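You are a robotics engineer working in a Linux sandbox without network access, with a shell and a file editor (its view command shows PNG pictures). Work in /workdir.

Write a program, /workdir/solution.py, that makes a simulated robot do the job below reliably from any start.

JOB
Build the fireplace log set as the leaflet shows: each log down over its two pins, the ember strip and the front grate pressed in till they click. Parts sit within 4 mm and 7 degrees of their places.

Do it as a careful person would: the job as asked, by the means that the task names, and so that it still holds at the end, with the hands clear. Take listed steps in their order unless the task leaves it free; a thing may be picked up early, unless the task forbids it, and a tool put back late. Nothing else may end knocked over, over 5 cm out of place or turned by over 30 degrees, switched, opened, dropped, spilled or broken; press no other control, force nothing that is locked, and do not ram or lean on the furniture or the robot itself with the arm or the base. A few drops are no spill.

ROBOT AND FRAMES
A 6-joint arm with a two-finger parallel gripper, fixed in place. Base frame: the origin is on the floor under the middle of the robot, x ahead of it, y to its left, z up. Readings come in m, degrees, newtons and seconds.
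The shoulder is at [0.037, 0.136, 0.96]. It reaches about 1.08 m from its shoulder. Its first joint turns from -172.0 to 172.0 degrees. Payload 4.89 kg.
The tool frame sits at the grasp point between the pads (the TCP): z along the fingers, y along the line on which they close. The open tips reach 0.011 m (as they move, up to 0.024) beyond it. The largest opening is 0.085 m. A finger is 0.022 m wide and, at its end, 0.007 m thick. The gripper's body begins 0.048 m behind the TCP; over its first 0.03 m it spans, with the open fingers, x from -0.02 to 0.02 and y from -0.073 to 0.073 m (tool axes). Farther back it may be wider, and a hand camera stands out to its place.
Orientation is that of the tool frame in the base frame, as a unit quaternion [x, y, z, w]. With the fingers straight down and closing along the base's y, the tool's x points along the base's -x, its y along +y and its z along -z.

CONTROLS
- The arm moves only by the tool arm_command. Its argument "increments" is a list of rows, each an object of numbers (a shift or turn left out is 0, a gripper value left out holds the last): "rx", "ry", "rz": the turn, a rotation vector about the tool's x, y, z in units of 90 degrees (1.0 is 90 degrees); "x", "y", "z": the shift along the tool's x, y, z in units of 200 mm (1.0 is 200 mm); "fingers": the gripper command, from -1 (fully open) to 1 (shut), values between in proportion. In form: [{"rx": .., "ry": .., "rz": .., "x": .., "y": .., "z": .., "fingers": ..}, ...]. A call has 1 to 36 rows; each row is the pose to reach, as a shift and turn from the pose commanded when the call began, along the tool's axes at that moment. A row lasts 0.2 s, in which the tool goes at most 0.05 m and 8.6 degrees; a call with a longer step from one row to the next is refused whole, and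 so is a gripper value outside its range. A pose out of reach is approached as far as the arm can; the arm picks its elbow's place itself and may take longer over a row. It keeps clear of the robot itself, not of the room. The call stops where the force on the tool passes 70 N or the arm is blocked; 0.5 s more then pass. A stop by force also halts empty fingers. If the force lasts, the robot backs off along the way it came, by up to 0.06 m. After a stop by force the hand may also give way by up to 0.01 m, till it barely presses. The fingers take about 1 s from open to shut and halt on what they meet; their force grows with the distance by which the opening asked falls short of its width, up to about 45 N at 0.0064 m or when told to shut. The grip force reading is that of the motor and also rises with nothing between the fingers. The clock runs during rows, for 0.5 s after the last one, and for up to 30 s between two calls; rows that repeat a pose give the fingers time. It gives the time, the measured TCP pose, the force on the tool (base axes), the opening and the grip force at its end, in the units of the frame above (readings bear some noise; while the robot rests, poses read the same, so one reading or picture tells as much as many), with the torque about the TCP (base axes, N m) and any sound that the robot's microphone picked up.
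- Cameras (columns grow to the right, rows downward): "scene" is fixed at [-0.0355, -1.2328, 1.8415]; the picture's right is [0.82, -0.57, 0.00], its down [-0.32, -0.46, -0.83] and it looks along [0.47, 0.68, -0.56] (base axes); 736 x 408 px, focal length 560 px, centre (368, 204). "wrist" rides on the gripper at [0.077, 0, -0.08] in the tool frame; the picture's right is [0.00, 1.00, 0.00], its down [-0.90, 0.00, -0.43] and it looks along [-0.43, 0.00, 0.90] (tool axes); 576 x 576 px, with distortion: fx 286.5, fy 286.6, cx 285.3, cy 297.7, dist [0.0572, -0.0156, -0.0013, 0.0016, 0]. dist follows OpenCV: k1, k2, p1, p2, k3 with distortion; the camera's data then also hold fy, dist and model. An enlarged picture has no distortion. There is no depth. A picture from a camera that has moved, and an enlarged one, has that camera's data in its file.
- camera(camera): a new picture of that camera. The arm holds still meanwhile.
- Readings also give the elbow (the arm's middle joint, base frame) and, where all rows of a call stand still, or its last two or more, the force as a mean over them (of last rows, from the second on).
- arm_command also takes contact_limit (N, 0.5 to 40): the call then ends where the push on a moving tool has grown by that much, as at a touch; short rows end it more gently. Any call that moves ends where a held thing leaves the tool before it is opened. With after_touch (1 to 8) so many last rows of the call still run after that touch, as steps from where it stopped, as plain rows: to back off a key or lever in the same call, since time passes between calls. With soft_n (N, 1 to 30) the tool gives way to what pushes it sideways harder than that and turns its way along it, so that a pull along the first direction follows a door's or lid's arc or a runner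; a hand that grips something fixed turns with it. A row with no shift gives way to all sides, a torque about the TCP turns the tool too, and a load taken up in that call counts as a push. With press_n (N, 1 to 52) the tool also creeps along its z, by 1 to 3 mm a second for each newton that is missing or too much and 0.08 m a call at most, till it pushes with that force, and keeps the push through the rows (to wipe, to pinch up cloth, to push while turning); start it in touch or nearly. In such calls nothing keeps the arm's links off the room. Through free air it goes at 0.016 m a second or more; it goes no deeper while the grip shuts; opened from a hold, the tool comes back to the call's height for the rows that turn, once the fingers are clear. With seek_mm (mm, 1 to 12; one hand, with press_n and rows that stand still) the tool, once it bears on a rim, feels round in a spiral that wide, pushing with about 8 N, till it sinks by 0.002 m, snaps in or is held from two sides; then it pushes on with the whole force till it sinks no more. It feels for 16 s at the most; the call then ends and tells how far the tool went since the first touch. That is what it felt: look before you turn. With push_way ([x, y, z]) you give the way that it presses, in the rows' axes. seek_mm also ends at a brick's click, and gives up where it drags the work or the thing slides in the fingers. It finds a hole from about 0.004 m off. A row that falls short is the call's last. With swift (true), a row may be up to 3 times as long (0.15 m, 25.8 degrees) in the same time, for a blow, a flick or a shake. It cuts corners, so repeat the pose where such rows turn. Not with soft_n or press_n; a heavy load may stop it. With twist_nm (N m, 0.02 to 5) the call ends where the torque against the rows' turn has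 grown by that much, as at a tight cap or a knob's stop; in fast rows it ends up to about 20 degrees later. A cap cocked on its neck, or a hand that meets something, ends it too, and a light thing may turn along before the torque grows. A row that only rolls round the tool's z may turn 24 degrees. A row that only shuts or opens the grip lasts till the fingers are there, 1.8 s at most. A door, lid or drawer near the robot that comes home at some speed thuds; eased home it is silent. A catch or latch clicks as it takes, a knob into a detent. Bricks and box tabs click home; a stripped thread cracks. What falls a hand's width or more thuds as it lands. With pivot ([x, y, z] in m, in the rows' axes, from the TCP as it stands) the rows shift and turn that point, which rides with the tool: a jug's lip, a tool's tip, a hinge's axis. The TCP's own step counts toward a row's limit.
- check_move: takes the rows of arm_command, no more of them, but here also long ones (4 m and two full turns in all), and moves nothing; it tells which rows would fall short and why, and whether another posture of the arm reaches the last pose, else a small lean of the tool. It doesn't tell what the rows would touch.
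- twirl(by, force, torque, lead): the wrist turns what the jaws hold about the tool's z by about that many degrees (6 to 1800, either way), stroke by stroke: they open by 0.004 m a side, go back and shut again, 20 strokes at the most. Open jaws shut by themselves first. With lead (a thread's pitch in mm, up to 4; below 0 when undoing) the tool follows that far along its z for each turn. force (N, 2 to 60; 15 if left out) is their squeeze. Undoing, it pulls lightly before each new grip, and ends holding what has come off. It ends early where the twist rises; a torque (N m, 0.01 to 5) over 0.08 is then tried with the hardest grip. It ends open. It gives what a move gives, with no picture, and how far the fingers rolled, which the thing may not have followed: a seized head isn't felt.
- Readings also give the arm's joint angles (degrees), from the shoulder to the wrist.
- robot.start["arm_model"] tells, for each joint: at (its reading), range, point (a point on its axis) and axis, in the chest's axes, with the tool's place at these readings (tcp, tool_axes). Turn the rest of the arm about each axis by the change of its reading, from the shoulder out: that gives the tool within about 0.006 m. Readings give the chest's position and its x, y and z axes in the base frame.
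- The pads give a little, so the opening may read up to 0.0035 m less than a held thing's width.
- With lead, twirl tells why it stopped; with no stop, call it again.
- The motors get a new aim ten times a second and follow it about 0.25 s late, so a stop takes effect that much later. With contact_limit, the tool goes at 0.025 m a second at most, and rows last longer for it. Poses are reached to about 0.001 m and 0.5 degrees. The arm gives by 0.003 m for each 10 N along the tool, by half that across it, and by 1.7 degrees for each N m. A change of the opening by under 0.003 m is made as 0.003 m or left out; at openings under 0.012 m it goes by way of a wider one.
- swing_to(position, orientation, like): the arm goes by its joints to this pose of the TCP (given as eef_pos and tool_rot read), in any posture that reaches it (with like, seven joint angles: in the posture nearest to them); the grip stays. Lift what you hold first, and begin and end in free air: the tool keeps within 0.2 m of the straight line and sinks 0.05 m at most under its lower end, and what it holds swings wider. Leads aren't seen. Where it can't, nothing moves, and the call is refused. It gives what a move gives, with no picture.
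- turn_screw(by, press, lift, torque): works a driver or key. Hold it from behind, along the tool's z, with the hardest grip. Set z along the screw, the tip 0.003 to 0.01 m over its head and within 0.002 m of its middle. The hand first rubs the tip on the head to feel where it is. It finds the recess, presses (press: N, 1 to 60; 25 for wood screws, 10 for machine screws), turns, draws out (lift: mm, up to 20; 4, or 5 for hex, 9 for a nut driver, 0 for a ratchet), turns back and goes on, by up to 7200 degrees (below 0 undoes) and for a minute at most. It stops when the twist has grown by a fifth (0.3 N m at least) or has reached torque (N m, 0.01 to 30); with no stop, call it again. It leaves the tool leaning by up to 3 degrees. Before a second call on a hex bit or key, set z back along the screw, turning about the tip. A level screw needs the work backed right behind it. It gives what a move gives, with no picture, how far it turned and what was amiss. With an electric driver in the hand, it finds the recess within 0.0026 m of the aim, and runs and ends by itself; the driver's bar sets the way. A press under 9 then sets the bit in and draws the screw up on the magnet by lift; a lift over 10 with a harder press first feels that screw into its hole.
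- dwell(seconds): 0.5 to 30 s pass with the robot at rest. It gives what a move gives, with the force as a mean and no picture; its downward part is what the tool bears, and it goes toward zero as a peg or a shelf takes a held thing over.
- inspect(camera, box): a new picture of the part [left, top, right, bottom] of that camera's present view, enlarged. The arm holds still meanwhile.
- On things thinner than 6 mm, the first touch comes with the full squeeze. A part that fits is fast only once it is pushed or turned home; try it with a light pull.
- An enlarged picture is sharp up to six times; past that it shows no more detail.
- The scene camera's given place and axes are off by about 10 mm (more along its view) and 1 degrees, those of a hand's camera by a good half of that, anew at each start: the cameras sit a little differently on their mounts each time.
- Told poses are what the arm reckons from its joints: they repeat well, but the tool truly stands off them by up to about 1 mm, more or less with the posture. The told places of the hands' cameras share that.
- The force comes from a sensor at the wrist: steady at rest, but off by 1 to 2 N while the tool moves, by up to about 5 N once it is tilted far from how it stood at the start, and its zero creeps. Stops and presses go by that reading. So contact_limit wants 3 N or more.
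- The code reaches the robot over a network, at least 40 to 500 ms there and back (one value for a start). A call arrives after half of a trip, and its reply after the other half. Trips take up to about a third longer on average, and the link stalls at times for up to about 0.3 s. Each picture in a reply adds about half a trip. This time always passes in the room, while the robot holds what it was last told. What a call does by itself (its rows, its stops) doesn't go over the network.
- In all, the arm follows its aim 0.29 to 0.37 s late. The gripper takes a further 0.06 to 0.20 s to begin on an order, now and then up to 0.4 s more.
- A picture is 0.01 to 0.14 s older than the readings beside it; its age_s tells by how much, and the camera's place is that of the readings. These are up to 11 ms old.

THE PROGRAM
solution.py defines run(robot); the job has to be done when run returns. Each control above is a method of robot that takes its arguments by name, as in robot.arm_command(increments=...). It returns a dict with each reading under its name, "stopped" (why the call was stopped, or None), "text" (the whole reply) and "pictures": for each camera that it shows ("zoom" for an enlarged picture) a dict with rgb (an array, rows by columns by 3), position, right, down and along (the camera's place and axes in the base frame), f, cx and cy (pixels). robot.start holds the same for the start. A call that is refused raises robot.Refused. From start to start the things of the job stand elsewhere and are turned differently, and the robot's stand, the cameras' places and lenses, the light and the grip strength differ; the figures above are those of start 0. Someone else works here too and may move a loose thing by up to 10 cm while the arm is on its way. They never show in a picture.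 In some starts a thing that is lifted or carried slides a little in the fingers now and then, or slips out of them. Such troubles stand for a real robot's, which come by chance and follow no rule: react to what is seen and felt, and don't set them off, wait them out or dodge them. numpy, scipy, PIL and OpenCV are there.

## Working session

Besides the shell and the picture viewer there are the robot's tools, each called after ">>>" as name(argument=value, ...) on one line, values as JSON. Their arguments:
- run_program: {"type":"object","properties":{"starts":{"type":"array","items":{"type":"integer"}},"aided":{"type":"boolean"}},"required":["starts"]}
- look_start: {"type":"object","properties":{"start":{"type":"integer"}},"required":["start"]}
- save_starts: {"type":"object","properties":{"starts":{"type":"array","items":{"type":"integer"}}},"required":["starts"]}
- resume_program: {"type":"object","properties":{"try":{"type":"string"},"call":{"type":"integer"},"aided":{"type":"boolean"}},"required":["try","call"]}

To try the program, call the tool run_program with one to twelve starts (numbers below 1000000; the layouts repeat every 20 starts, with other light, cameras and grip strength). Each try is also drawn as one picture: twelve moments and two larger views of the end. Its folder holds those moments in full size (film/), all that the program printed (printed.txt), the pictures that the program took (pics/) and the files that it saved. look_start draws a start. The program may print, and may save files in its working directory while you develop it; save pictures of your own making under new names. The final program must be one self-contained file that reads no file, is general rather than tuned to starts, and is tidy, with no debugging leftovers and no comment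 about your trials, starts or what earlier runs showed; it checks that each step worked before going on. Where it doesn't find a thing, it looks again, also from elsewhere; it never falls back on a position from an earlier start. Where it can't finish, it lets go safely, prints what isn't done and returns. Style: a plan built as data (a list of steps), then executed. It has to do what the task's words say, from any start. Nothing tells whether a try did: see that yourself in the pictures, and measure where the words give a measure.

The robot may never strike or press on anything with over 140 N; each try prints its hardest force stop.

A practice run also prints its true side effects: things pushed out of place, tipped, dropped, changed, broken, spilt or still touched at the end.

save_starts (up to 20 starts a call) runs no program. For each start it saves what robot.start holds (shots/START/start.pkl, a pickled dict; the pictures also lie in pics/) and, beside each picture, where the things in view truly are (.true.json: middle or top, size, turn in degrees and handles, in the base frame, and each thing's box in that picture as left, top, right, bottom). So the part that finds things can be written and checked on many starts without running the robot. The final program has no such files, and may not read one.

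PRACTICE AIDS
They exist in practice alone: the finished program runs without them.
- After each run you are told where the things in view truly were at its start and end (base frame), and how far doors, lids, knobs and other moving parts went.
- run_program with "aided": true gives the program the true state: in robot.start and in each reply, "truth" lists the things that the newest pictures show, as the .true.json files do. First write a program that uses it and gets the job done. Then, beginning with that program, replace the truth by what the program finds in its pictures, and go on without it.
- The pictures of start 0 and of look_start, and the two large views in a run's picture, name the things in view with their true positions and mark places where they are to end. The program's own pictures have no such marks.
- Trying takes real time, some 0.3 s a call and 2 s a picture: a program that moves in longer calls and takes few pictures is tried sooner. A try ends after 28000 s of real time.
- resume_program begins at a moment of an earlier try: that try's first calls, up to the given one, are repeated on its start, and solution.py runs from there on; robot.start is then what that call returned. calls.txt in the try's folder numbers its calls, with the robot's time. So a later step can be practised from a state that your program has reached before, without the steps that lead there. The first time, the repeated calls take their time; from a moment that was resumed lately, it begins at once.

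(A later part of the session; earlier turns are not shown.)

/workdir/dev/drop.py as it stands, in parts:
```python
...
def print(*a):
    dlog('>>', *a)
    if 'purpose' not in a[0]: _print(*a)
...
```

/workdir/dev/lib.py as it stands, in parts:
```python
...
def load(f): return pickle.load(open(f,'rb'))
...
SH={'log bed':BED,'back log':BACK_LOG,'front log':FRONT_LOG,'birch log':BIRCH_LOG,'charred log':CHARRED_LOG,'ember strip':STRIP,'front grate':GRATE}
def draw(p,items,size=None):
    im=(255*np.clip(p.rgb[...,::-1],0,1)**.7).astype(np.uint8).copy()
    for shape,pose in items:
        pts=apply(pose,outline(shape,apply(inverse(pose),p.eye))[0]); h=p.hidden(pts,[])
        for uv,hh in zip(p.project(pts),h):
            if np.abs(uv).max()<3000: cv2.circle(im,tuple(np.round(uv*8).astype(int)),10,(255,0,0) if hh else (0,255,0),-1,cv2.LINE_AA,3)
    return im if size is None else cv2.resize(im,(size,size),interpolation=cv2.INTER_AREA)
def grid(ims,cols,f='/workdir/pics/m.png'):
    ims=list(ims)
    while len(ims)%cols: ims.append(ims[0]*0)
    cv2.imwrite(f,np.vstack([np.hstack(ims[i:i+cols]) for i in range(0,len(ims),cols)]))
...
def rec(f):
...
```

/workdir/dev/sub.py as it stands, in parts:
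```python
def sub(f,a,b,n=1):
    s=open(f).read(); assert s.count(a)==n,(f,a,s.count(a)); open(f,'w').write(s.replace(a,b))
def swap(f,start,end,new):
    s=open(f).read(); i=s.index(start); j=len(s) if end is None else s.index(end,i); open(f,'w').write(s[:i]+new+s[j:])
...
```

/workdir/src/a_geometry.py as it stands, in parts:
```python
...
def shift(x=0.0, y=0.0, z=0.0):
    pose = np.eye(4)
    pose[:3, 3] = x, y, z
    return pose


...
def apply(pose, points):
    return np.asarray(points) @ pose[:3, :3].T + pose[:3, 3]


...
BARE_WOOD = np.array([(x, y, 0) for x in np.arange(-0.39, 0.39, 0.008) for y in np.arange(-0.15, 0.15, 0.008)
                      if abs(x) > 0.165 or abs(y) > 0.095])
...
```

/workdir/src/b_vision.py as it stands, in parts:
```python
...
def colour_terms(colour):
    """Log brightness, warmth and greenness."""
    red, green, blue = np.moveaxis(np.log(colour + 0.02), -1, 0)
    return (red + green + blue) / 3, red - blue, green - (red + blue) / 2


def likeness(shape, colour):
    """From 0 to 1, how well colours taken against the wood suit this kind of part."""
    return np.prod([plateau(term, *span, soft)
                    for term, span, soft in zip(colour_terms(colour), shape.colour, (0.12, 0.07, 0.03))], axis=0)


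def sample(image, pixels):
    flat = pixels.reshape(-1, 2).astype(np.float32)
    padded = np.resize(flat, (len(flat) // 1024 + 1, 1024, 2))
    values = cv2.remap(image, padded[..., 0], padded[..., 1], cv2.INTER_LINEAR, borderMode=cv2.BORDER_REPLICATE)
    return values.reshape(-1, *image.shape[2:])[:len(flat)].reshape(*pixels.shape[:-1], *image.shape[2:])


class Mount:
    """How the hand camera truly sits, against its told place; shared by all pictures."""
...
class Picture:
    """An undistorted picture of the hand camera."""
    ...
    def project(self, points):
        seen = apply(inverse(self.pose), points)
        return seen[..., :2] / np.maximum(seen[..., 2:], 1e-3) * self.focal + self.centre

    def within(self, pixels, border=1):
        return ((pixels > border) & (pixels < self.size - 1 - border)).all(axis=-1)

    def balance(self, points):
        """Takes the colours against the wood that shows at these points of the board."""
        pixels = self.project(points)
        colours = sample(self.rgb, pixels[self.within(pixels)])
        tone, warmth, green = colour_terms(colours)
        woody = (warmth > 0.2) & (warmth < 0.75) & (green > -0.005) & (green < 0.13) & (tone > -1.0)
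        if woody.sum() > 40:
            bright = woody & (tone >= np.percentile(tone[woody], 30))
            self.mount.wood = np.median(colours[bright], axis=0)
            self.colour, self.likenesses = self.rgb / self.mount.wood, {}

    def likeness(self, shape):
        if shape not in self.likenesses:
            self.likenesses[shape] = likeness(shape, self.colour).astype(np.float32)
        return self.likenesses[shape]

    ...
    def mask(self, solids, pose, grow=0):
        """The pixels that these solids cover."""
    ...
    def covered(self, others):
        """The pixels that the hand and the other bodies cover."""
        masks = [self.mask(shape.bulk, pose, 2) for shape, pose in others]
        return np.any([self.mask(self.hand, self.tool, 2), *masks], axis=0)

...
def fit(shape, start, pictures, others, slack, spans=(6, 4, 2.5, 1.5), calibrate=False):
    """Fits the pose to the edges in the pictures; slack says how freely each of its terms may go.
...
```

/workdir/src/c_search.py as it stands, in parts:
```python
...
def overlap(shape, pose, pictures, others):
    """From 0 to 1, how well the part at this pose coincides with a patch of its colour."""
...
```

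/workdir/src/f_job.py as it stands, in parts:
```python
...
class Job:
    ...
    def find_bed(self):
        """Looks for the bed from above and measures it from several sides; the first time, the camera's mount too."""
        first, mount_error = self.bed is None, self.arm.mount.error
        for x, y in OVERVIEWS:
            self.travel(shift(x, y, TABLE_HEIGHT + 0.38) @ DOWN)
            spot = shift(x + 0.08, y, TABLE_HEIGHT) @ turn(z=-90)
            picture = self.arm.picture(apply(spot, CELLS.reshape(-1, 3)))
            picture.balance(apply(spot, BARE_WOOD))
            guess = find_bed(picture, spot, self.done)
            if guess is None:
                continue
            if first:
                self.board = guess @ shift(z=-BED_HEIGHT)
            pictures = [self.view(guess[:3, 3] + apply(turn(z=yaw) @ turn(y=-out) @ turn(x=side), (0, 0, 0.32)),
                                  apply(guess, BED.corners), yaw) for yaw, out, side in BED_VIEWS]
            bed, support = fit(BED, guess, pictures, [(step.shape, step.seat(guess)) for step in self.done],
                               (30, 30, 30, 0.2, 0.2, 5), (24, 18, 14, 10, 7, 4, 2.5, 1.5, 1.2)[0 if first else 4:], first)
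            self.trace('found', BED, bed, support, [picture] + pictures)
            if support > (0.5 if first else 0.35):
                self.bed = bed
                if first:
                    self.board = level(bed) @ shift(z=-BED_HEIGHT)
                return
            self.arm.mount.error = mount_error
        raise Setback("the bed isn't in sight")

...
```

```bash
cd /workdir && cat dev/overlay.py dev/drop.py dev/t26.py dev/lib.py dev/show.py dev/summ.py dev/sub.py; ls runs | tail -12; cat runs/031_start117/dev.txt | head -120
```

```text
# ======== development overlay
import pickle, time
np.set_printoptions(precision=1, suppress=True, linewidth=200)
NAMES = {BED: 'log bed', BACK_LOG: 'back log', FRONT_LOG: 'front log', BIRCH_LOG: 'birch log', CHARRED_LOG: 'charred log', STRIP: 'ember strip', GRATE: 'front grate'}
LOG = []
def dlog(*a):
    LOG.append(' '.join(str(x) for x in a)); open('dev.txt', 'a').write(LOG[-1] + '\n')
_init = Picture.__init__
def _keep(self, data, position, opening, mount):
    _init(self, data, position, opening, mount); self.raw = dict(data, eef=np.array(position), grip=opening, truth=_keep.truth)
_keep.truth = None
Picture.__init__ = _keep
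class Spy:
    def __init__(s, r): s.r = r; s.start = r.start; s.Refused = r.Refused; s.n = 0
    def arm_command(s, **k):
        s.n += 1; r = s.r.arm_command(**k)
        extra = [x for x in r['text'].split('\n') if not x.startswith(('clock','eef_pos','tool_rot','contact_force','torque','grip_','joint','elbow','chest','mean force','stops so far')) and 'changed by as much' not in x]
        if extra: dlog('   call', s.n, r['clock'], extra)
        return r
    def inspect(s, **k):
        s.n += 1; r = s.r.inspect(**k); _keep.truth = r.get('truth'); return r
def describe(job, pose):
    e = inverse(pose if job.bed is None else job.bed) @ pose
    return f"{e[:3, 3] / MM} h{heading(e):.1f} p{pitch(e):.1f} r{roll(e):.1f}"
def trace(job, tag, shape, pose, score, pictures):
    n = job.arm.robot.n; more = ''
    if tag == 'held':
        e = inverse(job.held) @ pose; more = f'slid {e[:3, 3] / MM} {rotation_vector(e)} w{job.arm.opening / MM:.1f}'
    truth = pictures and pictures[-1].raw['truth']
    ts = [t for t in truth or [] if t['name'] == NAMES[shape]]
    if ts:
        t = min(ts, key=lambda t: np.linalg.norm(np.array(t['centre']) - pose[:3, 3]))
        bulk = np.concatenate([s.corners for s in shape.bulk]); c = apply(pose, (bulk.min(0) + bulk.max(0)) / 2)
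        more += f" | err {(c - t['centre']) / MM} {wrap(heading(pose) - t['yaw'], 180):.1f} tilt {t['tilt']}"
    dlog(n, f"{job.arm.reply['clock']:.0f}s", tag, NAMES[shape], f'{score:.2f}', describe(job, pose), more)
    if pictures:
        pickle.dump(dict(tag=tag, name=NAMES[shape], pose=pose, expected=job.held if tag == 'held' else None, bed=pose if job.bed is None else job.bed, error=job.arm.mount.error, wood=job.arm.mount.wood,
                         built=[(NAMES[s], p) for s, p in (job.built if job.bed is not None else [])], loose=[(NAMES[s], p) for s, p in job.loose], pictures=[p.raw for p in pictures]), open(f'{n:03d}_{tag}.pkl', 'wb'))
def trace_stop(job, left):
    a = job.arm
    dlog(a.robot.n, '  left', round(left / MM, 1), 'F', apply(turn(z=-heading(job.bed)), a.force), 'T', apply(turn(z=-heading(job.bed)), a.reply['torque']) * 100, describe(job, job.held) if a.holding else '')
Job.trace, Job.trace_stop = trace, trace_stop
_feel = Job.feel
def feel(job, goal, touch=6):
    left = _feel(job, goal, touch)
    if left > 1.5 * MM: dlog(job.arm.robot.n, '  feel', round(left / MM, 1), 'F', job.arm.force, 'tool', describe(job, job.arm.pose @ DOWN), 'w', round(job.arm.opening / MM, 1))
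    return left
Job.feel = feel
_survey = Job.survey
def survey(job, stations):
    pictures = _survey(job, stations)
    dlog(job.arm.robot.n, 'survey', ' ; '.join(f"{NAMES[s][:7]} {(inverse(job.bed) @ p)[0, 3] / MM:.0f},{(inverse(job.bed) @ p)[1, 3] / MM:.0f} r{roll(p):.0f}" for s, p in job.loose))
    pickle.dump(dict(tag='survey', bed=job.bed, error=job.arm.mount.error, wood=job.arm.mount.wood, built=[(NAMES[s], p) for s, p in job.built], loose=[(NAMES[s], p) for s, p in job.loose], step=PLAN.index(job.step), board=job.board, pictures=[p.raw for p in pictures]), open(f'{job.arm.robot.n:03d}_survey.pkl', 'wb'))
    return pictures
Job.survey = survey
_print = print
def print(*a): _print(*a); dlog('>>', *a)
_run = run
def run(robot):
    t0 = time.process_time(); _run(Spy(robot)); dlog('cpu', round(time.process_time() - t0))

# practice only: lets each part fall once on its way to the bed
_insert, _send = Job.insert, Arm.send
DROP = dict(armed=False, seen=set(), rng=None)
def insert(job):
    if DROP['rng'] is None: DROP['rng'] = np.random.default_rng(int(abs(job.bed[0, 3]) * 1e7) % 100000)
    if job.step not in DROP['seen'] and seating(job.step, job.bed, job.hold, job.arm.holding, Room(job.board, job.built)):
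        DROP['seen'].add(job.step); DROP['armed'] = True
    return _insert(job)
def send(arm, rows, goal, **options):
    if DROP['armed'] and np.linalg.norm((goal - arm.aim)[:2, 3]) > 0.015:
        DROP['armed'] = False
        k = int(DROP['rng'].uniform(0.0, 1.0) * (len(rows) - 2))
        rows = [dict(r) for r in rows[:k + 3]]
        for r in rows[k:]: r['fingers'] = float(1 - 2 * (arm.holding + 0.016) / FULL_OPENING)
        arm.reply = arm.robot.arm_command(increments=rows); arm.aim = arm.pose; arm.holding = 0
        raise Setback("dropped on purpose")
    return _send(arm, rows, goal, **options)
Job.insert, Arm.send = insert, send
_locate = Job.locate
def locate(job):
    DROP['fails'] = DROP.get('fails', 0) + 1 if DROP.get('step') is job.step else 0
    DROP['step'] = job.step
    if DROP['fails'] > 10: raise SystemExit
    return _locate(job)
Job.locate = locate
def print(*a):
    dlog('>>', *a)
    if 'purpose' not in a[0]: _print(*a)
_run2 = run
def run(robot):
    try: _run2(robot)
    except SystemExit: _print('gave up')
from lib import *
ims=[]
for f in ('030_start117/227','030_start117/176','030_start109/168','030_start116/202'):
    d=rec(f'../runs/{f}_examine.pkl'); sh=d['shape']; o=d['built']+d['loose']
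    print(f,'overlap',[round(overlap(sh,d['pose'],[p],o),2) for p in d['P']],'support',[round(fit(sh,d['pose'],[p],o,(.1,)*6,(1.5,))[1],2) for p in d['P']],d['wood'])
    for p in d['P']:
        m=p.mask(sh.solids,d['pose']); print('   ',[np.percentile(t[m],[10,50,90]) for t in colour_terms(p.colour)])
        ims.append(draw(p,[(sh,d['pose'])],300))
    for p in d['P']: ims.append(cv2.resize(np.dstack([(255*p.likeness(sh)).astype(np.uint8)]*3),(300,300)))
grid(ims,6)
import glob,pickle,sys,time
for f in sorted(glob.glob('/workdir/src/[a-f]_*.py')): exec(compile(open(f).read(),f,'exec'))
np.set_printoptions(precision=2, suppress=True, linewidth=170)
def load(f): return pickle.load(open(f,'rb'))
def board_points(bed): return apply(bed,np.c_[np.mgrid[-.39:.39:.006,-.15:.15:.006].reshape(2,-1).T,np.full(130*50,-.02)])
def pic(f,mount,bed=None):
    d=load(f); p=Picture(d,d['eef'],d['grip'],mount); p.raw=d
    if bed is not None: p.balance(board_points(bed))
    return p
SH={'log bed':BED,'back log':BACK_LOG,'front log':FRONT_LOG,'birch log':BIRCH_LOG,'charred log':CHARRED_LOG,'ember strip':STRIP,'front grate':GRATE}
def draw(p,items,size=None):
    im=(255*np.clip(p.rgb[...,::-1],0,1)**.7).astype(np.uint8).copy()
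    for shape,pose in items:
        pts=apply(pose,outline(shape,apply(inverse(pose),p.eye))[0]); h=p.hidden(pts,[])
        for uv,hh in zip(p.project(pts),h):
            if np.abs(uv).max()<3000: cv2.circle(im,tuple(np.round(uv*8).astype(int)),10,(255,0,0) if hh else (0,255,0),-1,cv2.LINE_AA,3)
    return im if size is None else cv2.resize(im,(size,size),interpolation=cv2.INTER_AREA)
def grid(ims,cols,f='/workdir/pics/m.png'):
    ims=list(ims)
    while len(ims)%cols: ims.append(ims[0]*0)
    cv2.imwrite(f,np.vstack([np.hstack(ims[i:i+cols]) for i in range(0,len(ims),cols)]))
STARTS=[40,41,44,45,46,47,52,53,55,56]
def rec(f):
    d=load(f); m=Mount(); m.error=d['error']; m.wood=d['wood']
    d['P']=[]
    for r in d['pictures']:
        p=Picture(r,r['eef'],r['grip'],m); p.raw=r; p.balance(apply(d['bed']@shift(z=-.02),BARE_WOOD)); d['P'].append(p)
    d['built']=[(SH[n],p) for n,p in d['built']]; d['loose']=[(SH[n],p) for n,p in d['loose']]
    if 'name' in d: d['shape']=SH[d['name']]
    return d
from lib import *
cols,size=int(sys.argv[1]),int(sys.argv[2]); ims=[]
for a in sys.argv[3:]:
    run,s,n,*k=a.split(':')
    f=sorted(glob.glob(f'../runs/{run}_start{s}/{n}*.pkl'))[-1]; d=rec(f)
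    for i in (map(int,k[0]) if k else range(len(d['P']))):
        im=draw(d['P'][i],[(d['shape'],d['pose'])] if 'shape' in d else d['loose'],size); cv2.putText(im,s+' '+f.split('/')[-1][:-4],(3,14),0,.5,(0,255,255),1); ims.append(im)
grid(ims,cols)
import sys,glob,re
for d in sorted(glob.glob(f'/workdir/runs/{sys.argv[1]}_*'),key=lambda x:int(x.split('start')[1])):
    try: L=open(d+'/dev.txt').read().split('\n')
    except FileNotFoundError: continue
    print('==',d.split('/')[-1])
    for l in L:
        m=re.search(r'slid \[(.*?)\] \[(.*?)\]',l); e=re.search(r'err \[(.*?)\]',l)
        big=m and (max(abs(float(x)) for x in m[1].split())>2.5 or max(abs(float(x)) for x in m[2].split())>2.5)
        bad=e and max(abs(float(x)) for x in e[1].split())>2.6
        if big or bad or l.startswith('>>') and 'is built' not in l or ('call' in l and 'snap' not in l) or ' lay ' in l or ' shove ' in l: print('  ',re.sub(r' +',' ',l)[:190].replace('; the commanded pose is now the measured one',''))
def sub(f,a,b,n=1):
    s=open(f).read(); assert s.count(a)==n,(f,a,s.count(a)); open(f,'w').write(s.replace(a,b))
def swap(f,start,end,new):
    s=open(f).read(); i=s.index(start); j=len(s) if end is None else s.index(end,i); open(f,'w').write(s[:i]+new+s[j:])
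a,b,c,d,e,f=('/workdir/src/'+x for x in('a_geometry.py','b_vision.py','c_search.py','d_arm.py','e_plan.py','f_job.py'))
030_start109
030_start110
030_start111
030_start114
030_start116
030_start117
031_start109
031_start110
031_start114
031_start116
031_start117
031_start120
24 38s found log bed 0.71 [ 0. -0.  0.] h-0.0 p0.0 r0.0  | err [ 0.8 -0.4 -1. ] -0.2 tilt 0
29 48s bed log bed 0.66 [-0.2  0.3 -0. ] h-0.0 p-0.0 r0.0 
29 survey ember s 0,-122 r-0 ; charred 286,-30 r-3 ; front l -265,-75 r-1 ; front l -255,81 r-0 ; front g 355,1 r-0 ; back lo -351,0 r3 ; birch l 216,31 r-0
35 61s examine ember strip 1.57 [  -0.4 -122.4   -9.9] h0.0 p-0.0 r-0.0  | err [-0.3  0.  -0.9] -0.2 tilt 0
38 67s last ember strip 1.94 [  -0.1 -122.2   -9.9] h-0.0 p-0.0 r-0.0  | err [-0.1 -0.2 -0.9] -0.2 tilt 0
43 76s grasp ember strip 0.00 [  -0.4 -122.4   -9.9] h0.0 p-0.0 r-0.0  | err [-0.3  0.  -0.9] -0.2 tilt 0
45 78s held ember strip 0.91 [  -0.8 -122.8   19.6] h0.1 p0.1 r-0.0 slid [-0.  0. -0.] [-0.   0.1  0.1] w20.0 | err [-0.7  0.4 -1.4] -0.1 tilt 0
>> ember strip: dropped on purpose
52 92s bed log bed 0.52 [-0.4  0.1 -0. ] h0.0 p0.0 r0.0 
52 survey ember s -2,-63 r21 ; charred 286,-30 r-3 ; front l -266,-75 r-1 ; front l -255,81 r0 ; front g 355,0 r-0 ; back lo -351,-0 r3 ; birch l 215,31 r-0
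58 106s examine ember strip 1.79 [  0.2 -63.1   7.2] h0.0 p-0.1 r-41.1  | err [ 0.8 -1.6  0.5] -0.2 tilt 48
61 115s last ember strip 1.76 [ -0.  -62.5   7.2] h0.0 p-0.1 r-41.1  | err [ 1.4 -1.3  0.5] -0.2 tilt 48
66 124s grasp ember strip 0.00 [  0.2 -63.1   7.2] h0.0 p-0.1 r-41.1  | err [ 0.8 -0.6  0.5] -0.2 tilt 49
68 127s held ember strip 0.91 [  0.3 -63.3  36.8] h0.0 p0.0 r-41.1 slid [-0.  0.  0.] [0. 0. 0.] w28.9 | err [ 0.7 -0.6  0.1] -0.2 tilt 49
68 127s lay ember strip 0.00 [   0.  -130.    -7.6] h0.0 p-0.0 r-16.0 
72   feel 14.0 F [-1.6  0.5  1.8] tool [   0.1 -138.7   13.6] h-0.1 p-0.1 r25.1 w 28.9
80 150s bed log bed 0.65 [ 0.1  0.  -0. ] h-0.0 p0.0 r0.0 
80 survey ember s -1,-134 r-6 ; charred 286,-30 r-3 ; front l -265,-75 r-1 ; front l -255,80 r-0 ; front g 355,0 r-0 ; back lo -351,-0 r3 ; birch l 216,31 r0
86 165s examine ember strip 1.56 [  -1.2 -134.7   -9.9] h-0.2 p-0.0 r-0.0  | err [ 0.3  0.  -0.9] -0.4 tilt 0
89 170s last ember strip 1.94 [  -0.7 -134.7   -9.9] h-0.2 p-0.0 r-0.0  | err [ 0.4 -0.5 -1. ] -0.4 tilt 0
94 180s grasp ember strip 0.00 [  -1.2 -134.7   -9.9] h-0.2 p-0.0 r-0.0  | err [ 0.3  0.  -0.9] -0.4 tilt 0
96 183s held ember strip 0.94 [  -1.6 -135.2   20.1] h-0.1 p0.0 r-0.0 slid [-0.  0. -0.] [-0.   0.1  0. ] w20.0 | err [-0.2  0.4 -0.9] -0.4 tilt 0
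100 188s held ember strip 0.87 [-0.7 10.1 30.1] h-0.1 p0.0 r-0.0 slid [ 0. -0.  0.] [-0.  0.  0.] w20.0 | err [-0.2  1.  -0.9] -0.4 tilt 0
100 188s bed log bed 0.94 [-0.6  0.4 -0. ] h0.0 p-0.0 r-0.0 
102   left 1.8 F [-0.2  0.7  1.5] T [-13.1  13.9  -1. ] [-0.7  9.7  2.7] h-0.1 p0.5 r-0.1
110   feel 5.5 F [0.7 0.6 0.8] tool [ 0.1 10.1 43.3] h0.1 p-0.0 r0.2 w 0.0
111   left -2.5 F [-0.6  0.   4.7] T [-15.2  -2.    1. ] 
112   left -2.4 F [-1.1 -1.2  8.8] T [-15.2  -2.   -1. ] 
113   left -2.3 F [-1.5 -2.3 13.2] T [-19.    0.2  -2. ] 
114   left -2.2 F [-1.8 -3.7 17.4] T [-20.9   2.4  -2. ] 
115   left -2.2 F [-2.3 -4.8 21.8] T [-23.    0.5   0. ] 
   call 116 215.3 ['heard: snap']
116   left -1.0 F [-2.3 -4.9 23.9] T [-28.7   4.9  -1. ] 
122 228s bed log bed 0.61 [-0.3  0.2 -0. ] h-0.0 p-0.0 r-0.0 
122 survey charred 286,-29 r-3 ; front l -265,-75 r-2 ; front l -255,81 r-0 ; front g 355,0 r-0 ; back lo -351,0 r3 ; birch l 216,31 r-4
128 242s examine back log 1.46 [-350.4   -0.5    0.2] h90.0 p0.0 r0.5  | err [ 0.4  0.3 -0.7] -0.2 tilt 0
131 251s last back log 0.58 [-352.1   -0.4    0.2] h89.8 p0.0 r0.5  | err [-25.6  18.   -0.7] -0.4 tilt 0
>> back log: it was moved
140 264s bed log bed 0.60 [-0.2  0.4 -0. ] h0.0 p0.0 r-0.0 
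140 survey back lo -330,25 r4 ; charred 286,-29 r-3 ; front l -265,-75 r-1 ; front l -255,80 r-1 ; front g 355,1 r-0 ; birch l 215,31 r-0
146 278s examine back log 1.37 [-332.9   24.6    0.1] h90.2 p0.0 r0.9  | err [ 0.5  0.4 -0.9] -0.1 tilt 0
149 288s last back log 1.66 [-333.1   23.8    0.1] h90.1 p0.0 r0.9  | err [-0.2  0.6 -0.9] -0.1 tilt 0
154 298s grasp back log 0.00 [-332.9   24.6    0.1] h90.2 p0.0 r0.9  | err [ 0.5  0.4 -0.9] -0.1 tilt 0
156 301s held back log 0.71 [-333.1   24.1   30.4] h90.1 p0.1 r1.0 slid [-0.  0.  0.] [ 0.1  0.1 -0.1] w48.4 | err [ 1.   0.6 -0.6] -0.1 tilt 0
>> back log: dropped on purpose
163 314s bed log bed 0.59 [-0.1  0.5 -0. ] h0.0 p0.0 r0.0 
163 survey back lo -138,38 r0 ; charred 286,-29 r-3 ; front l -255,81 r-1 ; front l -265,-75 r-4 ; front g 355,1 r-0 ; birch l 215,31 r-0
169 328s examine back log 1.46 [-136.5   38.8   21. ] h61.9 p0.1 r-0.4  | err [ 0.6  0.4 -0. ] -0.4 tilt 0
172 337s last back log 1.86 [-137.2   38.1   20.9] h61.9 p0.1 r-0.4  | err [-0.2  1.1 -0. ] -0.4 tilt 0
177 346s grasp back log 0.00 [-136.5   38.8   21. ] h61.9 p0.1 r-0.4  | err [-0.4 -0.6 -0. ] -0.4 tilt 0
179 348s held back log 0.86 [-136.4   38.8   51.2] h61.9 p0.2 r-0.2 slid [ 0.  0. -0.] [ 0. -0. -0.] w48.4 | err [-0.4 -0.7  0.2] -0.3 tilt 0
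179 348s lay back log 0.00 [ -80. -120.    0.] h0.0 p-0.0 r-0.0 
183   feel 13.6 F [ 0.3  0.5 -2.3] tool [ -79.8 -119.5   15.1] h0.1 p-0.0 r0.2 w 48.4
191 374s bed log bed 0.59 [-0.1  0.2 -0. ] h0.0 p0.0 r-0.0 
191 survey back lo -85,-116 r11 ; charred 286,-30 r-3 ; front l -255,80 r-1 ; front g 355,0 r-0 ; front l -265,-75 r-1 ; birch l 216,31 r-0
197 387s examine back log 1.44 [ -79.8 -118.9    0.3] h0.1 p-0.0 r-0.3  | err [-0.   0.5 -0.7] -0.1 tilt 0
200 399s last back log 1.83 [ -80.2 -118.6    0.3] h-0.0 p-0.0 r-0.3  | err [ 0.2  0.9 -0.7] -0.2 tilt 0
205 408s grasp back log 0.00 [ -79.8 -118.9    0.3] h0.1 p-0.0 r-0.3  | err [-0.  -0.5 -0.7] -0.1 tilt 0
207 410s held back log 0.60 [ -80.  -119.5   30.2] h0.2 p0.1 r-0.3 slid [-0. -0.  0.] [-0.   0.1  0.1] w48.4 | err [-0.6 -0.4 -0.8] -0.0 tilt 0
210 415s held back log 0.64 [10.  48.4 99.7] h0.2 p0.2 r-0.0 slid [0. 0. 0.] [ 0. -0. -0.] w48.4 | err [-0.3 -1.2 -1.3] -0.0 tilt 0
210 415s bed log bed 0.92 [0.4 0.7 0. ] h-0.0 p0.0 r-0.0 
213   left 0.4 F [-0.4  0.8  1. ] T [-14.6  -9.1  -1. ] [10.  48.3 22.4] h0.2 p0.0 r-0.2
221 441s bed log bed 0.85 [ 0.   0.4 -0. ] h0.0 p0.0 r-0.0 
221 441s seated back log 0.73 [ 9.7 48.8 20.4] h0.0 p0.0 r0.5  | err [ 0.2  0.2 -0.5] -0.2 tilt 0
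226 448s bed log bed 0.63 [-0.3  0.4 -0. ] h-0.0 p0.0 r0.0 
226 survey charred 286,-29 r-3 ; front l -255,81 r-1 ; front l -265,-74 r-1 ; front g 355,1 r-0 ; birch l 215,31 r-0
232 461s examine front log 1.71 [-255.3   79.5    0.3] h90.0 p0.0 r-0.4  | err [ 0.4 -0.4 -0.7] -0.3 tilt 0
235 467s last front log 1.73 [-255.3   79.     0.3] h90.0 p0.0 r-0.4  | err [-0.1 -0.4 -0.7] -0.3 tilt 0
240 476s grasp front log 0.00 [-255.3   79.5    0.3] h90.0 p0.0 r-0.4  | err [ 0.4  0.6 -0.7] -0.3 tilt 0
242 478s held front log 0.95 [-255.3   79.1   30. ] h90.0 p0.0 r-0.4 slid [-0. -0. -0.] [-0.  0.  0.] w44.5 | err [ 0.1  0.6 -1. ] -0.2 tilt 0
   call 244 482.9 ['heard: thud']
>> left front log: dropped on purpose
249 490s bed log bed 0.64 [-0.3  0.4 -0. ] h-0.0 p-0.0 r0.0 
249 survey front l -232,71 r6 ; charred 286,-30 r-3 ; front l -266,-75 r-2 ; front g 355,0 r-0 ; birch l 215,31 r-0
255 503s examine front log 1.67 [-231.6   64.8    0.1] h77.1 p0.0 r-0.5  | err [ 0.3  0.  -0.9] -0.1 tilt 0
258 512s last front log 1.69 [-231.8   64.7    0. ] h77.2 p0.0 r-0.5  | err [ 0.2  0.2 -0.9] -0.1 tilt 0
263 521s grasp front log 0.00 [-231.6   64.8    0.1] h77.1 p0.0 r-0.5  | err [ 0.3  0.  -0.9] -0.1 tilt 0
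265 524s held front log 0.95 [-231.9   64.6   30. ] h77.2 p0.1 r-0.5 slid [-0.  0.  0.] [0.  0.1 0.1] w44.5 | err [ 0.1  0.2 -1. ] -0.0 tilt 0
268 530s held front log 0.79 [-75.4 -23.7  99.4] h0.4 p0.4 r-0.1 slid [0. 0. 0.] [ 0.  0. -0.] w44.5 | err [ 0.3  0.3 -1.6] 0.1 tilt 0
268 530s bed log bed 0.80 [ 0.2 -0.4  0. ] h-0.0 p-0.0 r0.0 
271   left 0.8 F [-0.3  0.3 -0.4] T [-6.3 -4.6  1. ] [-75.1 -24.5  24.8] h-0.2 p0.1 r0.1
279 556s bed log bed 0.85 [-0.5 -0.4  0. ] h0.0 p0.0 r-0.0 
279 556s seated front log 0.68 [-75.3 -25.   20.6] h-0.2 p-0.1 r-0.3  | err [-0.   0.1 -0.4] -0.4 tilt 0
284 563s bed log bed 0.60 [-0.   0.2 -0. ] h0.0 p0.0 r-0.0 
284 survey charred 286,-30 r-3 ; front l -265,-75 r-1 ; front g 355,0 r-0 ; birch l 216,31 r-4
290 575s examine front log 1.72 [-265.4  -75.7    0. ] h90.3 p0.0 r0.0  | err [-0.1  0.5 -1. ] 0.1 tilt 0
293 580s last front log 1.74 [-265.5  -75.8    0. ] h90.4 p0.0 r0.0  | err [-0.2  0.6 -1. ] 0.1 tilt 0
298 589s grasp front log 0.00 [-265.4  -75.7    0. ] h90.3 p0.0 r0.0  | err [-0.1 -0.5 -1. ] 0.1 tilt 0
300 591s held front log 0.99 [-265.5  -75.9   29.4] h90.5 p0.1 r0.0 slid [-0.  0. -0.] [0.  0.1 0.1] w44.5 | err [-0.3 -0.4 -0.6] 0.2 tilt 0
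>> right front log: dropped on purpose
308 605s bed log bed 0.60 [-0.3  0.3 -0. ] h0.0 p0.0 r-0.0 
308 survey front l -61,-123 r12 ; charred 287,-29 r-3 ; front g 355,0 r-0 ; birch l 216,31 r-0
314 617s examine front log 1.41 [ -57.6 -123.     0.1] h23.4 p-0.0 r177.6  | err [ 0.4  0.  -0.9] 0.1 tilt 180
317 629s last front log 1.56 [ -57.3 -123.1    0.1] h23.1 p-0.0 r177.6  | err [ 0.3 -0.3 -0.9] -0.1 tilt 180
322 638s grasp front log 0.00 [ -57.6 -123.     0.1] h23.4 p-0.0 r177.6  | err [ 0.4  0.  -0.9] 0.1 tilt 180
324 640s held front log 0.95 [ -57.8 -122.7   30.6] h23.5 p0.0 r177.6 slid [0. 0. 0.] [-0.1  0.  -0.1] w44.5 | err [ 0.6  0.2 -1.4] 0.2 tilt 180
324 640s lay front log 0.00 [ -40.  -120.     2.1] h-180.0 p0.0 r142.0 
329   feel 12.2 F [-0.8  0.6  0.7] tool [ -39.7 -130.    16.2] h-179.9 p-0.2 r-35.5 w 44.5
337 669s bed log bed 0.58 [ 0.3  0.1 -0. ] h0.0 p0.0 r-0.0 
337 survey front l -46,-124 r19 ; charred 286,-30 r-3 ; front g 355,0 r-0 ; birch l 216,31 r-0
343 681s examine front log 1.16 [ -40.1 -125.6    2.2] h0.0 p-0.0 r-137.6  | err [-0.2  0.4  0.2] -0.2 tilt 133
346 692s last front log 0.52 [ -40.1 -125.1    2.2] h0.0 p-0.0 r-137.6  | err [0.4 0.5 0.2] -0.2 tilt 133
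>> right front log: it was moved
355 706s bed log bed 0.59 [-0.1  0.3 -0. ] h0.0 p0.0 r-0.0 
355 survey front l -45,-124 r18 ; charred 286,-30 r-3 ; front g 355,0 r-0 ; birch l 215,32 r-0
361 717s examine front log 0.98 [ -40.1 -125.4    2.4] h0.0 p-0.0 r-136.8  | err [0.  0.5 0.4] -0.2 tilt 133
367 730s bed log bed 0.52 [ 0.5  0.7 -0. ] h0.1 p0.0 r-0.0 
367 survey charred 285,-30 r-0 ; front g 355,1 r0 ; front l -40,-126 r41 ; birch l 215,30 r3
373 742s examine front log 0.92 [ -40.1 -125.3    2.3] h0.0 p-0.0 r-136.2  | err [0.2 0.4 0.3] -0.2 tilt 133
>> right front log: it isn't in sight
379 754s bed log bed 0.61 [ 0.   0.2 -0. ] h0.0 p0.0 r-0.0 
379 survey front l -45,-125 r19 ; charred 286,-30 r-3 ; front g 355,0 r-0 ; birch l 215,31 r-0
385 766s examine front log 1.04 [ -40.1 -125.2    2.3] h0.0 p-0.0 r-136.0  | err [0.2 0.5 0.3] -0.2 tilt 133
391 779s bed log bed 0.52 [ 0.4  0.6 -0. ] h0.1 p0.0 r-0.0 
391 survey charred 285,-30 r1 ; front g 356,1 r0 ; front l -40,-126 r41 ; birch l 215,30 r1
397 792s examine front log 0.98 [ -40.  -125.3    2.3] h0.0 p-0.0 r-136.3  | err [0.2 0.4 0.3] -0.2 tilt 133
>> right front log: it isn't in sight
403 804s bed log bed 0.60 [ 0.2  0.5 -0. ] h0.0 p0.0 r0.0 
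403 survey front l -45,-124 r19 ; charred 286,-30 r-3 ; front g 355,1 r-0 ; birch l 216,31 r-0
409 815s examine front log 1.04 [ -40.  -125.2    2.1] h0.0 p-0.0 r-135.5  | err [0.3 0.4 0.1] -0.2 tilt 133
```

```bash
cd /workdir/dev && cat > t28.py <<'E'
from lib import *
ims=[]
for a in sys.argv[1:]:
    f=sorted(glob.glob(f'../runs/{a}*.pkl'))[-1]
    d=rec(f); sh=d['shape']; o=d['built']+d['loose']
    print(a,'overlap',[round(overlap(sh,d['pose'],[p],o),2) for p in d['P']],'support',[round(fit(sh,d['pose'],[p],o,(.1,)*6,(1.5,))[1],2) for p in d['P']],d['wood'])
    for p in d['P']:
        m=p.mask(sh.solids,d['pose']); print('   ',[np.percentile(t[m],[10,50,90]) for t in colour_terms(p.colour)])
        ims.append(draw(p,[(sh,d['pose'])],300))
        ims.append(cv2.resize(np.dstack([(255*p.likeness(sh)).astype(np.uint8)]*3),(300,300)))
grid(ims,6)
E
python3 t28.py 031_start117/343 031_start117/361 031_start117/346 031_start117/290
```

```text
031_start117/343 overlap [np.float64(0.38), np.float64(0.58), np.float64(0.72)] support [np.float64(0.39), np.float64(0.44), np.float64(0.66)] [0.71 0.6  0.44]
    [array([-0.54, -0.12,  0.06]), array([-0.18, -0.15, -0.12]), array([-0.02, -0.02, -0.01])]
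    [array([-0.39, -0.14,  0.04]), array([-0.2 , -0.18, -0.16]), array([-0.03, -0.02, -0.01])]
    [array([-0.8 , -0.22,  0.03]), array([-0.24, -0.22, -0.15]), array([-0.05, -0.05, -0.02])]
031_start117/361 overlap [np.float64(0.18), np.float64(0.5), np.float64(0.6)] support [np.float64(0.35), np.float64(0.44), np.float64(0.59)] [0.74 0.63 0.47]
    [array([-0.52, -0.11,  0.06]), array([-0.14, -0.12, -0.09]), array([-0.03, -0.02, -0.01])]
    [array([-0.39, -0.14,  0.04]), array([-0.19, -0.17, -0.14]), array([-0.02, -0.02, -0.01])]
    [array([-0.75, -0.2 ,  0.05]), array([-0.22, -0.19, -0.13]), array([-0.05, -0.04, -0.02])]
031_start117/346 overlap [np.float64(0.04)] support [np.float64(0.4)] [0.61 0.55 0.43]
    [array([-0.38, -0.11,  0.08]), array([-0.11, -0.09, -0.07]), array([-0.05, -0.04, -0.03])]
031_start117/290 overlap [np.float64(0.93), np.float64(0.9), np.float64(0.72)] support [np.float64(0.95), np.float64(0.89), np.float64(0.78)] [0.92 0.75 0.54]
    [array([-0.37, -0.14, -0.02]), array([-0.33, -0.31, -0.23]), array([-0.05, -0.04, -0.03])]
    [array([-0.45, -0.16, -0.03]), array([-0.31, -0.29, -0.2 ]), array([-0.05, -0.04, -0.03])]
    [array([-0.74, -0.27, -0.07]), array([-0.31, -0.28, -0.15]), array([-0.04, -0.04, -0.02])]
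```

View /workdir/pics/m.png

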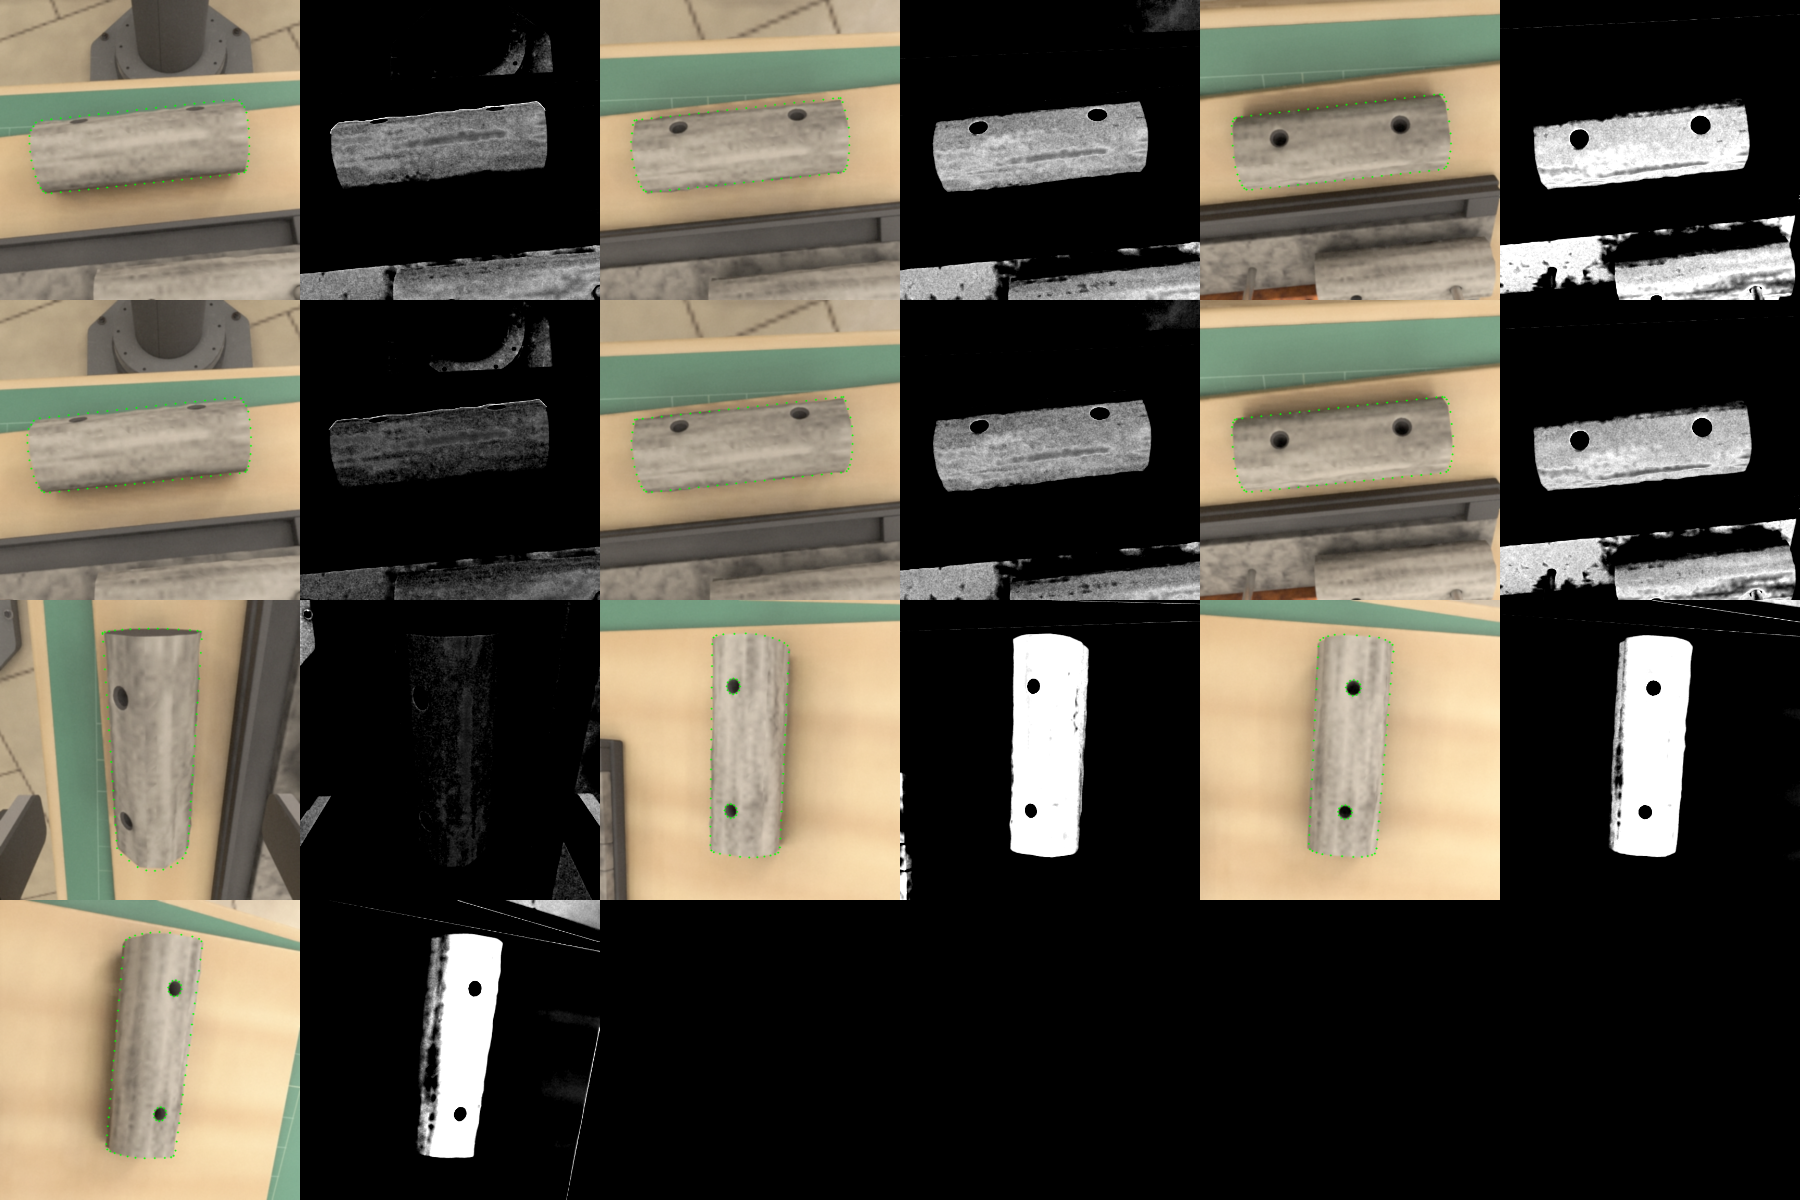

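```bash
cd /workdir/dev && cat > t29.py <<'E'
from lib import *
for run in sorted(glob.glob('../runs/029_*')+glob.glob('../runs/031_*')):
    rows=[]
    for f in sorted(glob.glob(run+'/*.pkl'))[::2]:
        d=load(f); m=Mount(); m.error=d['error']
        bodies=[(SH[n],p) for n,p in d['built']+d['loose']]+([(SH[d['name']],d['pose'])] if 'name' in d else [])
        r=d['pictures'][0]
        p=Picture(r,r['eef'],r['grip'],m)
        pts=apply(d['bed']@shift(z=-.02),BARE_WOOD)
        px=p.project(pts); ok=p.within(px)&(sample(p.covered(bodies).astype(np.float32),px)<.5)
        if ok.sum()<40: continue
        c=sample(p.rgb,px[ok]); t,w,g=colour_terms(c); b=t>=np.percentile(t,30)
        clean=colour_terms(np.median(c[b],axis=0))
        p.balance(pts); rows.append((*clean,*colour_terms(m.wood)))
    R=np.array(rows)
    print(run[-12:],len(R),'clean tone',np.percentile(R[:,0],[0,50,100]),'warm',np.percentile(R[:,1],[0,5,50,100]),'green',np.percentile(R[:,2],[0,50,100]),'| now warm',np.percentile(R[:,4],[0,5,50,100]))
E
python3 t29.py
```

```text
029_start200 26 clean tone [-0.73 -0.56 -0.41] warm [0.35 0.35 0.38 0.41] green [0.05 0.07 0.08] | now warm [0.35 0.35 0.38 0.42]
029_start204 29 clean tone [-0.77 -0.37 -0.17] warm [0.33 0.4  0.45 0.52] green [0.04 0.06 0.07] | now warm [0.34 0.4  0.44 0.52]
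029_start206 26 clean tone [-0.75 -0.45 -0.33] warm [0.38 0.39 0.41 0.46] green [0.06 0.07 0.07] | now warm [0.38 0.39 0.41 0.48]
029_start207 34 clean tone [-0.7  -0.49 -0.35] warm [0.46 0.47 0.5  0.54] green [0.06 0.08 0.09] | now warm [0.47 0.48 0.5  0.54]
029_start212 27 clean tone [-0.69 -0.52 -0.39] warm [0.54 0.55 0.58 0.6 ] green [0.04 0.05 0.06] | now warm [0.42 0.46 0.56 0.6 ]
029_start213 27 clean tone [-0.85 -0.56 -0.48] warm [0.48 0.48 0.5  0.53] green [0.04 0.06 0.07] | now warm [0.43 0.48 0.5  0.52]
029_start215 29 clean tone [-0.81 -0.53 -0.35] warm [0.45 0.46 0.49 0.52] green [0.06 0.07 0.08] | now warm [0.46 0.46 0.49 0.53]
029_start219 26 clean tone [-0.75 -0.58 -0.27] warm [0.48 0.48 0.53 0.59] green [0.05 0.07 0.07] | now warm [0.47 0.48 0.53 0.59]
031_start109 25 clean tone [-0.76 -0.44 -0.34] warm [0.48 0.48 0.5  0.53] green [0.06 0.06 0.07] | now warm [0.48 0.48 0.5  0.53]
031_start110 53 clean tone [-0.9  -0.49 -0.3 ] warm [0.54 0.54 0.58 0.64] green [0.06 0.08 0.1 ] | now warm [0.4  0.49 0.55 0.62]
031_start114 54 clean tone [-0.9  -0.55 -0.4 ] warm [0.49 0.49 0.51 0.56] green [0.04 0.06 0.07] | now warm [0.46 0.49 0.51 0.55]
031_start116 58 clean tone [-0.47 -0.24 -0.14] warm [0.39 0.4  0.5  0.55] green [0.04 0.06 0.1 ] | now warm [0.39 0.4  0.5  0.55]
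031_start117 46 clean tone [-0.67 -0.35 -0.14] warm [0.4  0.47 0.54 0.62] green [0.06 0.07 0.12] | now warm [0.33 0.41 0.52 0.62]
031_start120 79 clean tone [-0.85 -0.5  -0.27] warm [0.48 0.48 0.52 0.57] green [0.06 0.07 0.09] | now warm [0.48 0.48 0.52 0.57]
```

```bash
cd /workdir/dev && cp -r ../src ../src_ctx5 && python3 - <<'E'
from sub import *
swap(b,'    def balance(self, points):','    def likeness(self, shape):','''    def balance(self, points, leeway=0.17):
        """Takes the colours against the wood at these points of the board, within leeway of its warmth so far."""
        pixels = self.project(points)
        colours = sample(self.rgb, pixels[self.within(pixels)])
        tone, warmth, green = colour_terms(colours)
        woody = ((np.abs(warmth - colour_terms(self.mount.wood)[1]) < leeway)
                 & (green > -0.005) & (green < 0.13) & (tone > -1.0))
        if woody.sum() > 40:
            bright = woody & (tone >= np.percentile(tone[woody], 30))
            self.mount.wood = np.median(colours[bright], axis=0)
            self.colour, self.likenesses = self.rgb / self.mount.wood, {}

''')
sub(f,'picture.balance(apply(spot, BARE_WOOD))','picture.balance(apply(spot, BARE_WOOD), leeway=0.28)')
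E
cat > t29.py <<'E'
from lib import *
for run in sorted(glob.glob('../runs/029_*')+glob.glob('../runs/031_*')):
    rows=[]; m=Mount(); first=True; skipped=0
    for f in sorted(glob.glob(run+'/*.pkl')):
        d=load(f); m.error=d['error']
        bodies=[(SH[n],p) for n,p in d['built']+d['loose']]+([(SH[d['name']],d['pose'])] if 'name' in d else [])
        for r in d['pictures']:
            p=Picture(r,r['eef'],r['grip'],m)
            pts=apply(d['bed']@shift(z=-.02),BARE_WOOD); w0=m.wood
            p.balance(pts,.28 if first else .17); first=False; skipped+=m.wood is w0
            px=p.project(pts); ok=p.within(px)&(sample(p.covered(bodies).astype(np.float32),px)<.5)
            if ok.sum()<40: continue
            c=sample(p.rgb,px[ok]); t,w,g=colour_terms(c); b=t>=np.percentile(t,30)
            clean=colour_terms(np.median(c[b],axis=0))
            rows.append(np.array(colour_terms(m.wood))-clean)
    R=np.array(rows)
    print(run[-12:],len(R),skipped,'tone',np.percentile(R[:,0],[0,5,95,100]),'warm',np.percentile(R[:,1],[0,5,95,100]),'green',np.percentile(R[:,2],[0,100]))
E
python3 t29.py
```

```text
029_start200 86 0 tone [-0.03 -0.01  0.03  0.09] warm [-0.03 -0.02  0.    0.03] green [-0.01  0.01]
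029_start204 96 0 tone [-0.06 -0.02  0.03  0.24] warm [-0.03 -0.01  0.02  0.06] green [-0.01  0.01]
029_start206 86 0 tone [-0.06 -0.01  0.03  0.12] warm [-0.03 -0.01  0.01  0.03] green [-0.01  0.02]
029_start207 112 0 tone [-0.07 -0.01  0.04  0.13] warm [-0.02 -0.    0.01  0.04] green [-0.03  0.03]
029_start212 88 0 tone [-0.01 -0.    0.06  0.1 ] warm [-0.02 -0.01  0.01  0.03] green [-0.01  0.01]
029_start213 88 0 tone [-0.01 -0.    0.07  0.21] warm [-0.02 -0.01  0.01  0.03] green [-0.01  0.03]
029_start215 96 0 tone [-0.02 -0.01  0.04  0.14] warm [-0.04 -0.01  0.01  0.02] green [-0.01  0.02]
029_start219 87 0 tone [-0.03 -0.02  0.05  0.2 ] warm [-0.02 -0.01  0.01  0.03] green [-0.01  0.02]
031_start109 97 0 tone [-0.05 -0.01  0.01  0.12] warm [-0.01 -0.    0.01  0.01] green [-0.    0.01]
031_start110 195 1 tone [-0.03 -0.01  0.03  0.34] warm [-0.08 -0.01  0.01  0.03] green [-0.01  0.05]
031_start114 175 0 tone [-0.03 -0.01  0.04  0.15] warm [-0.04 -0.01  0.    0.01] green [-0.02  0.02]
031_start116 188 0 tone [-0.08 -0.02  0.01  0.16] warm [-0.04 -0.01  0.01  0.03] green [-0.01  0.02]
031_start117 184 0 tone [-0.29 -0.03  0.02  0.1 ] warm [-0.03 -0.01  0.02  0.06] green [-0.02  0.01]
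031_start120 263 1 tone [-0.05 -0.01  0.03  0.15] warm [-0.06 -0.01  0.01  0.03] green [-0.02  0.02]
```

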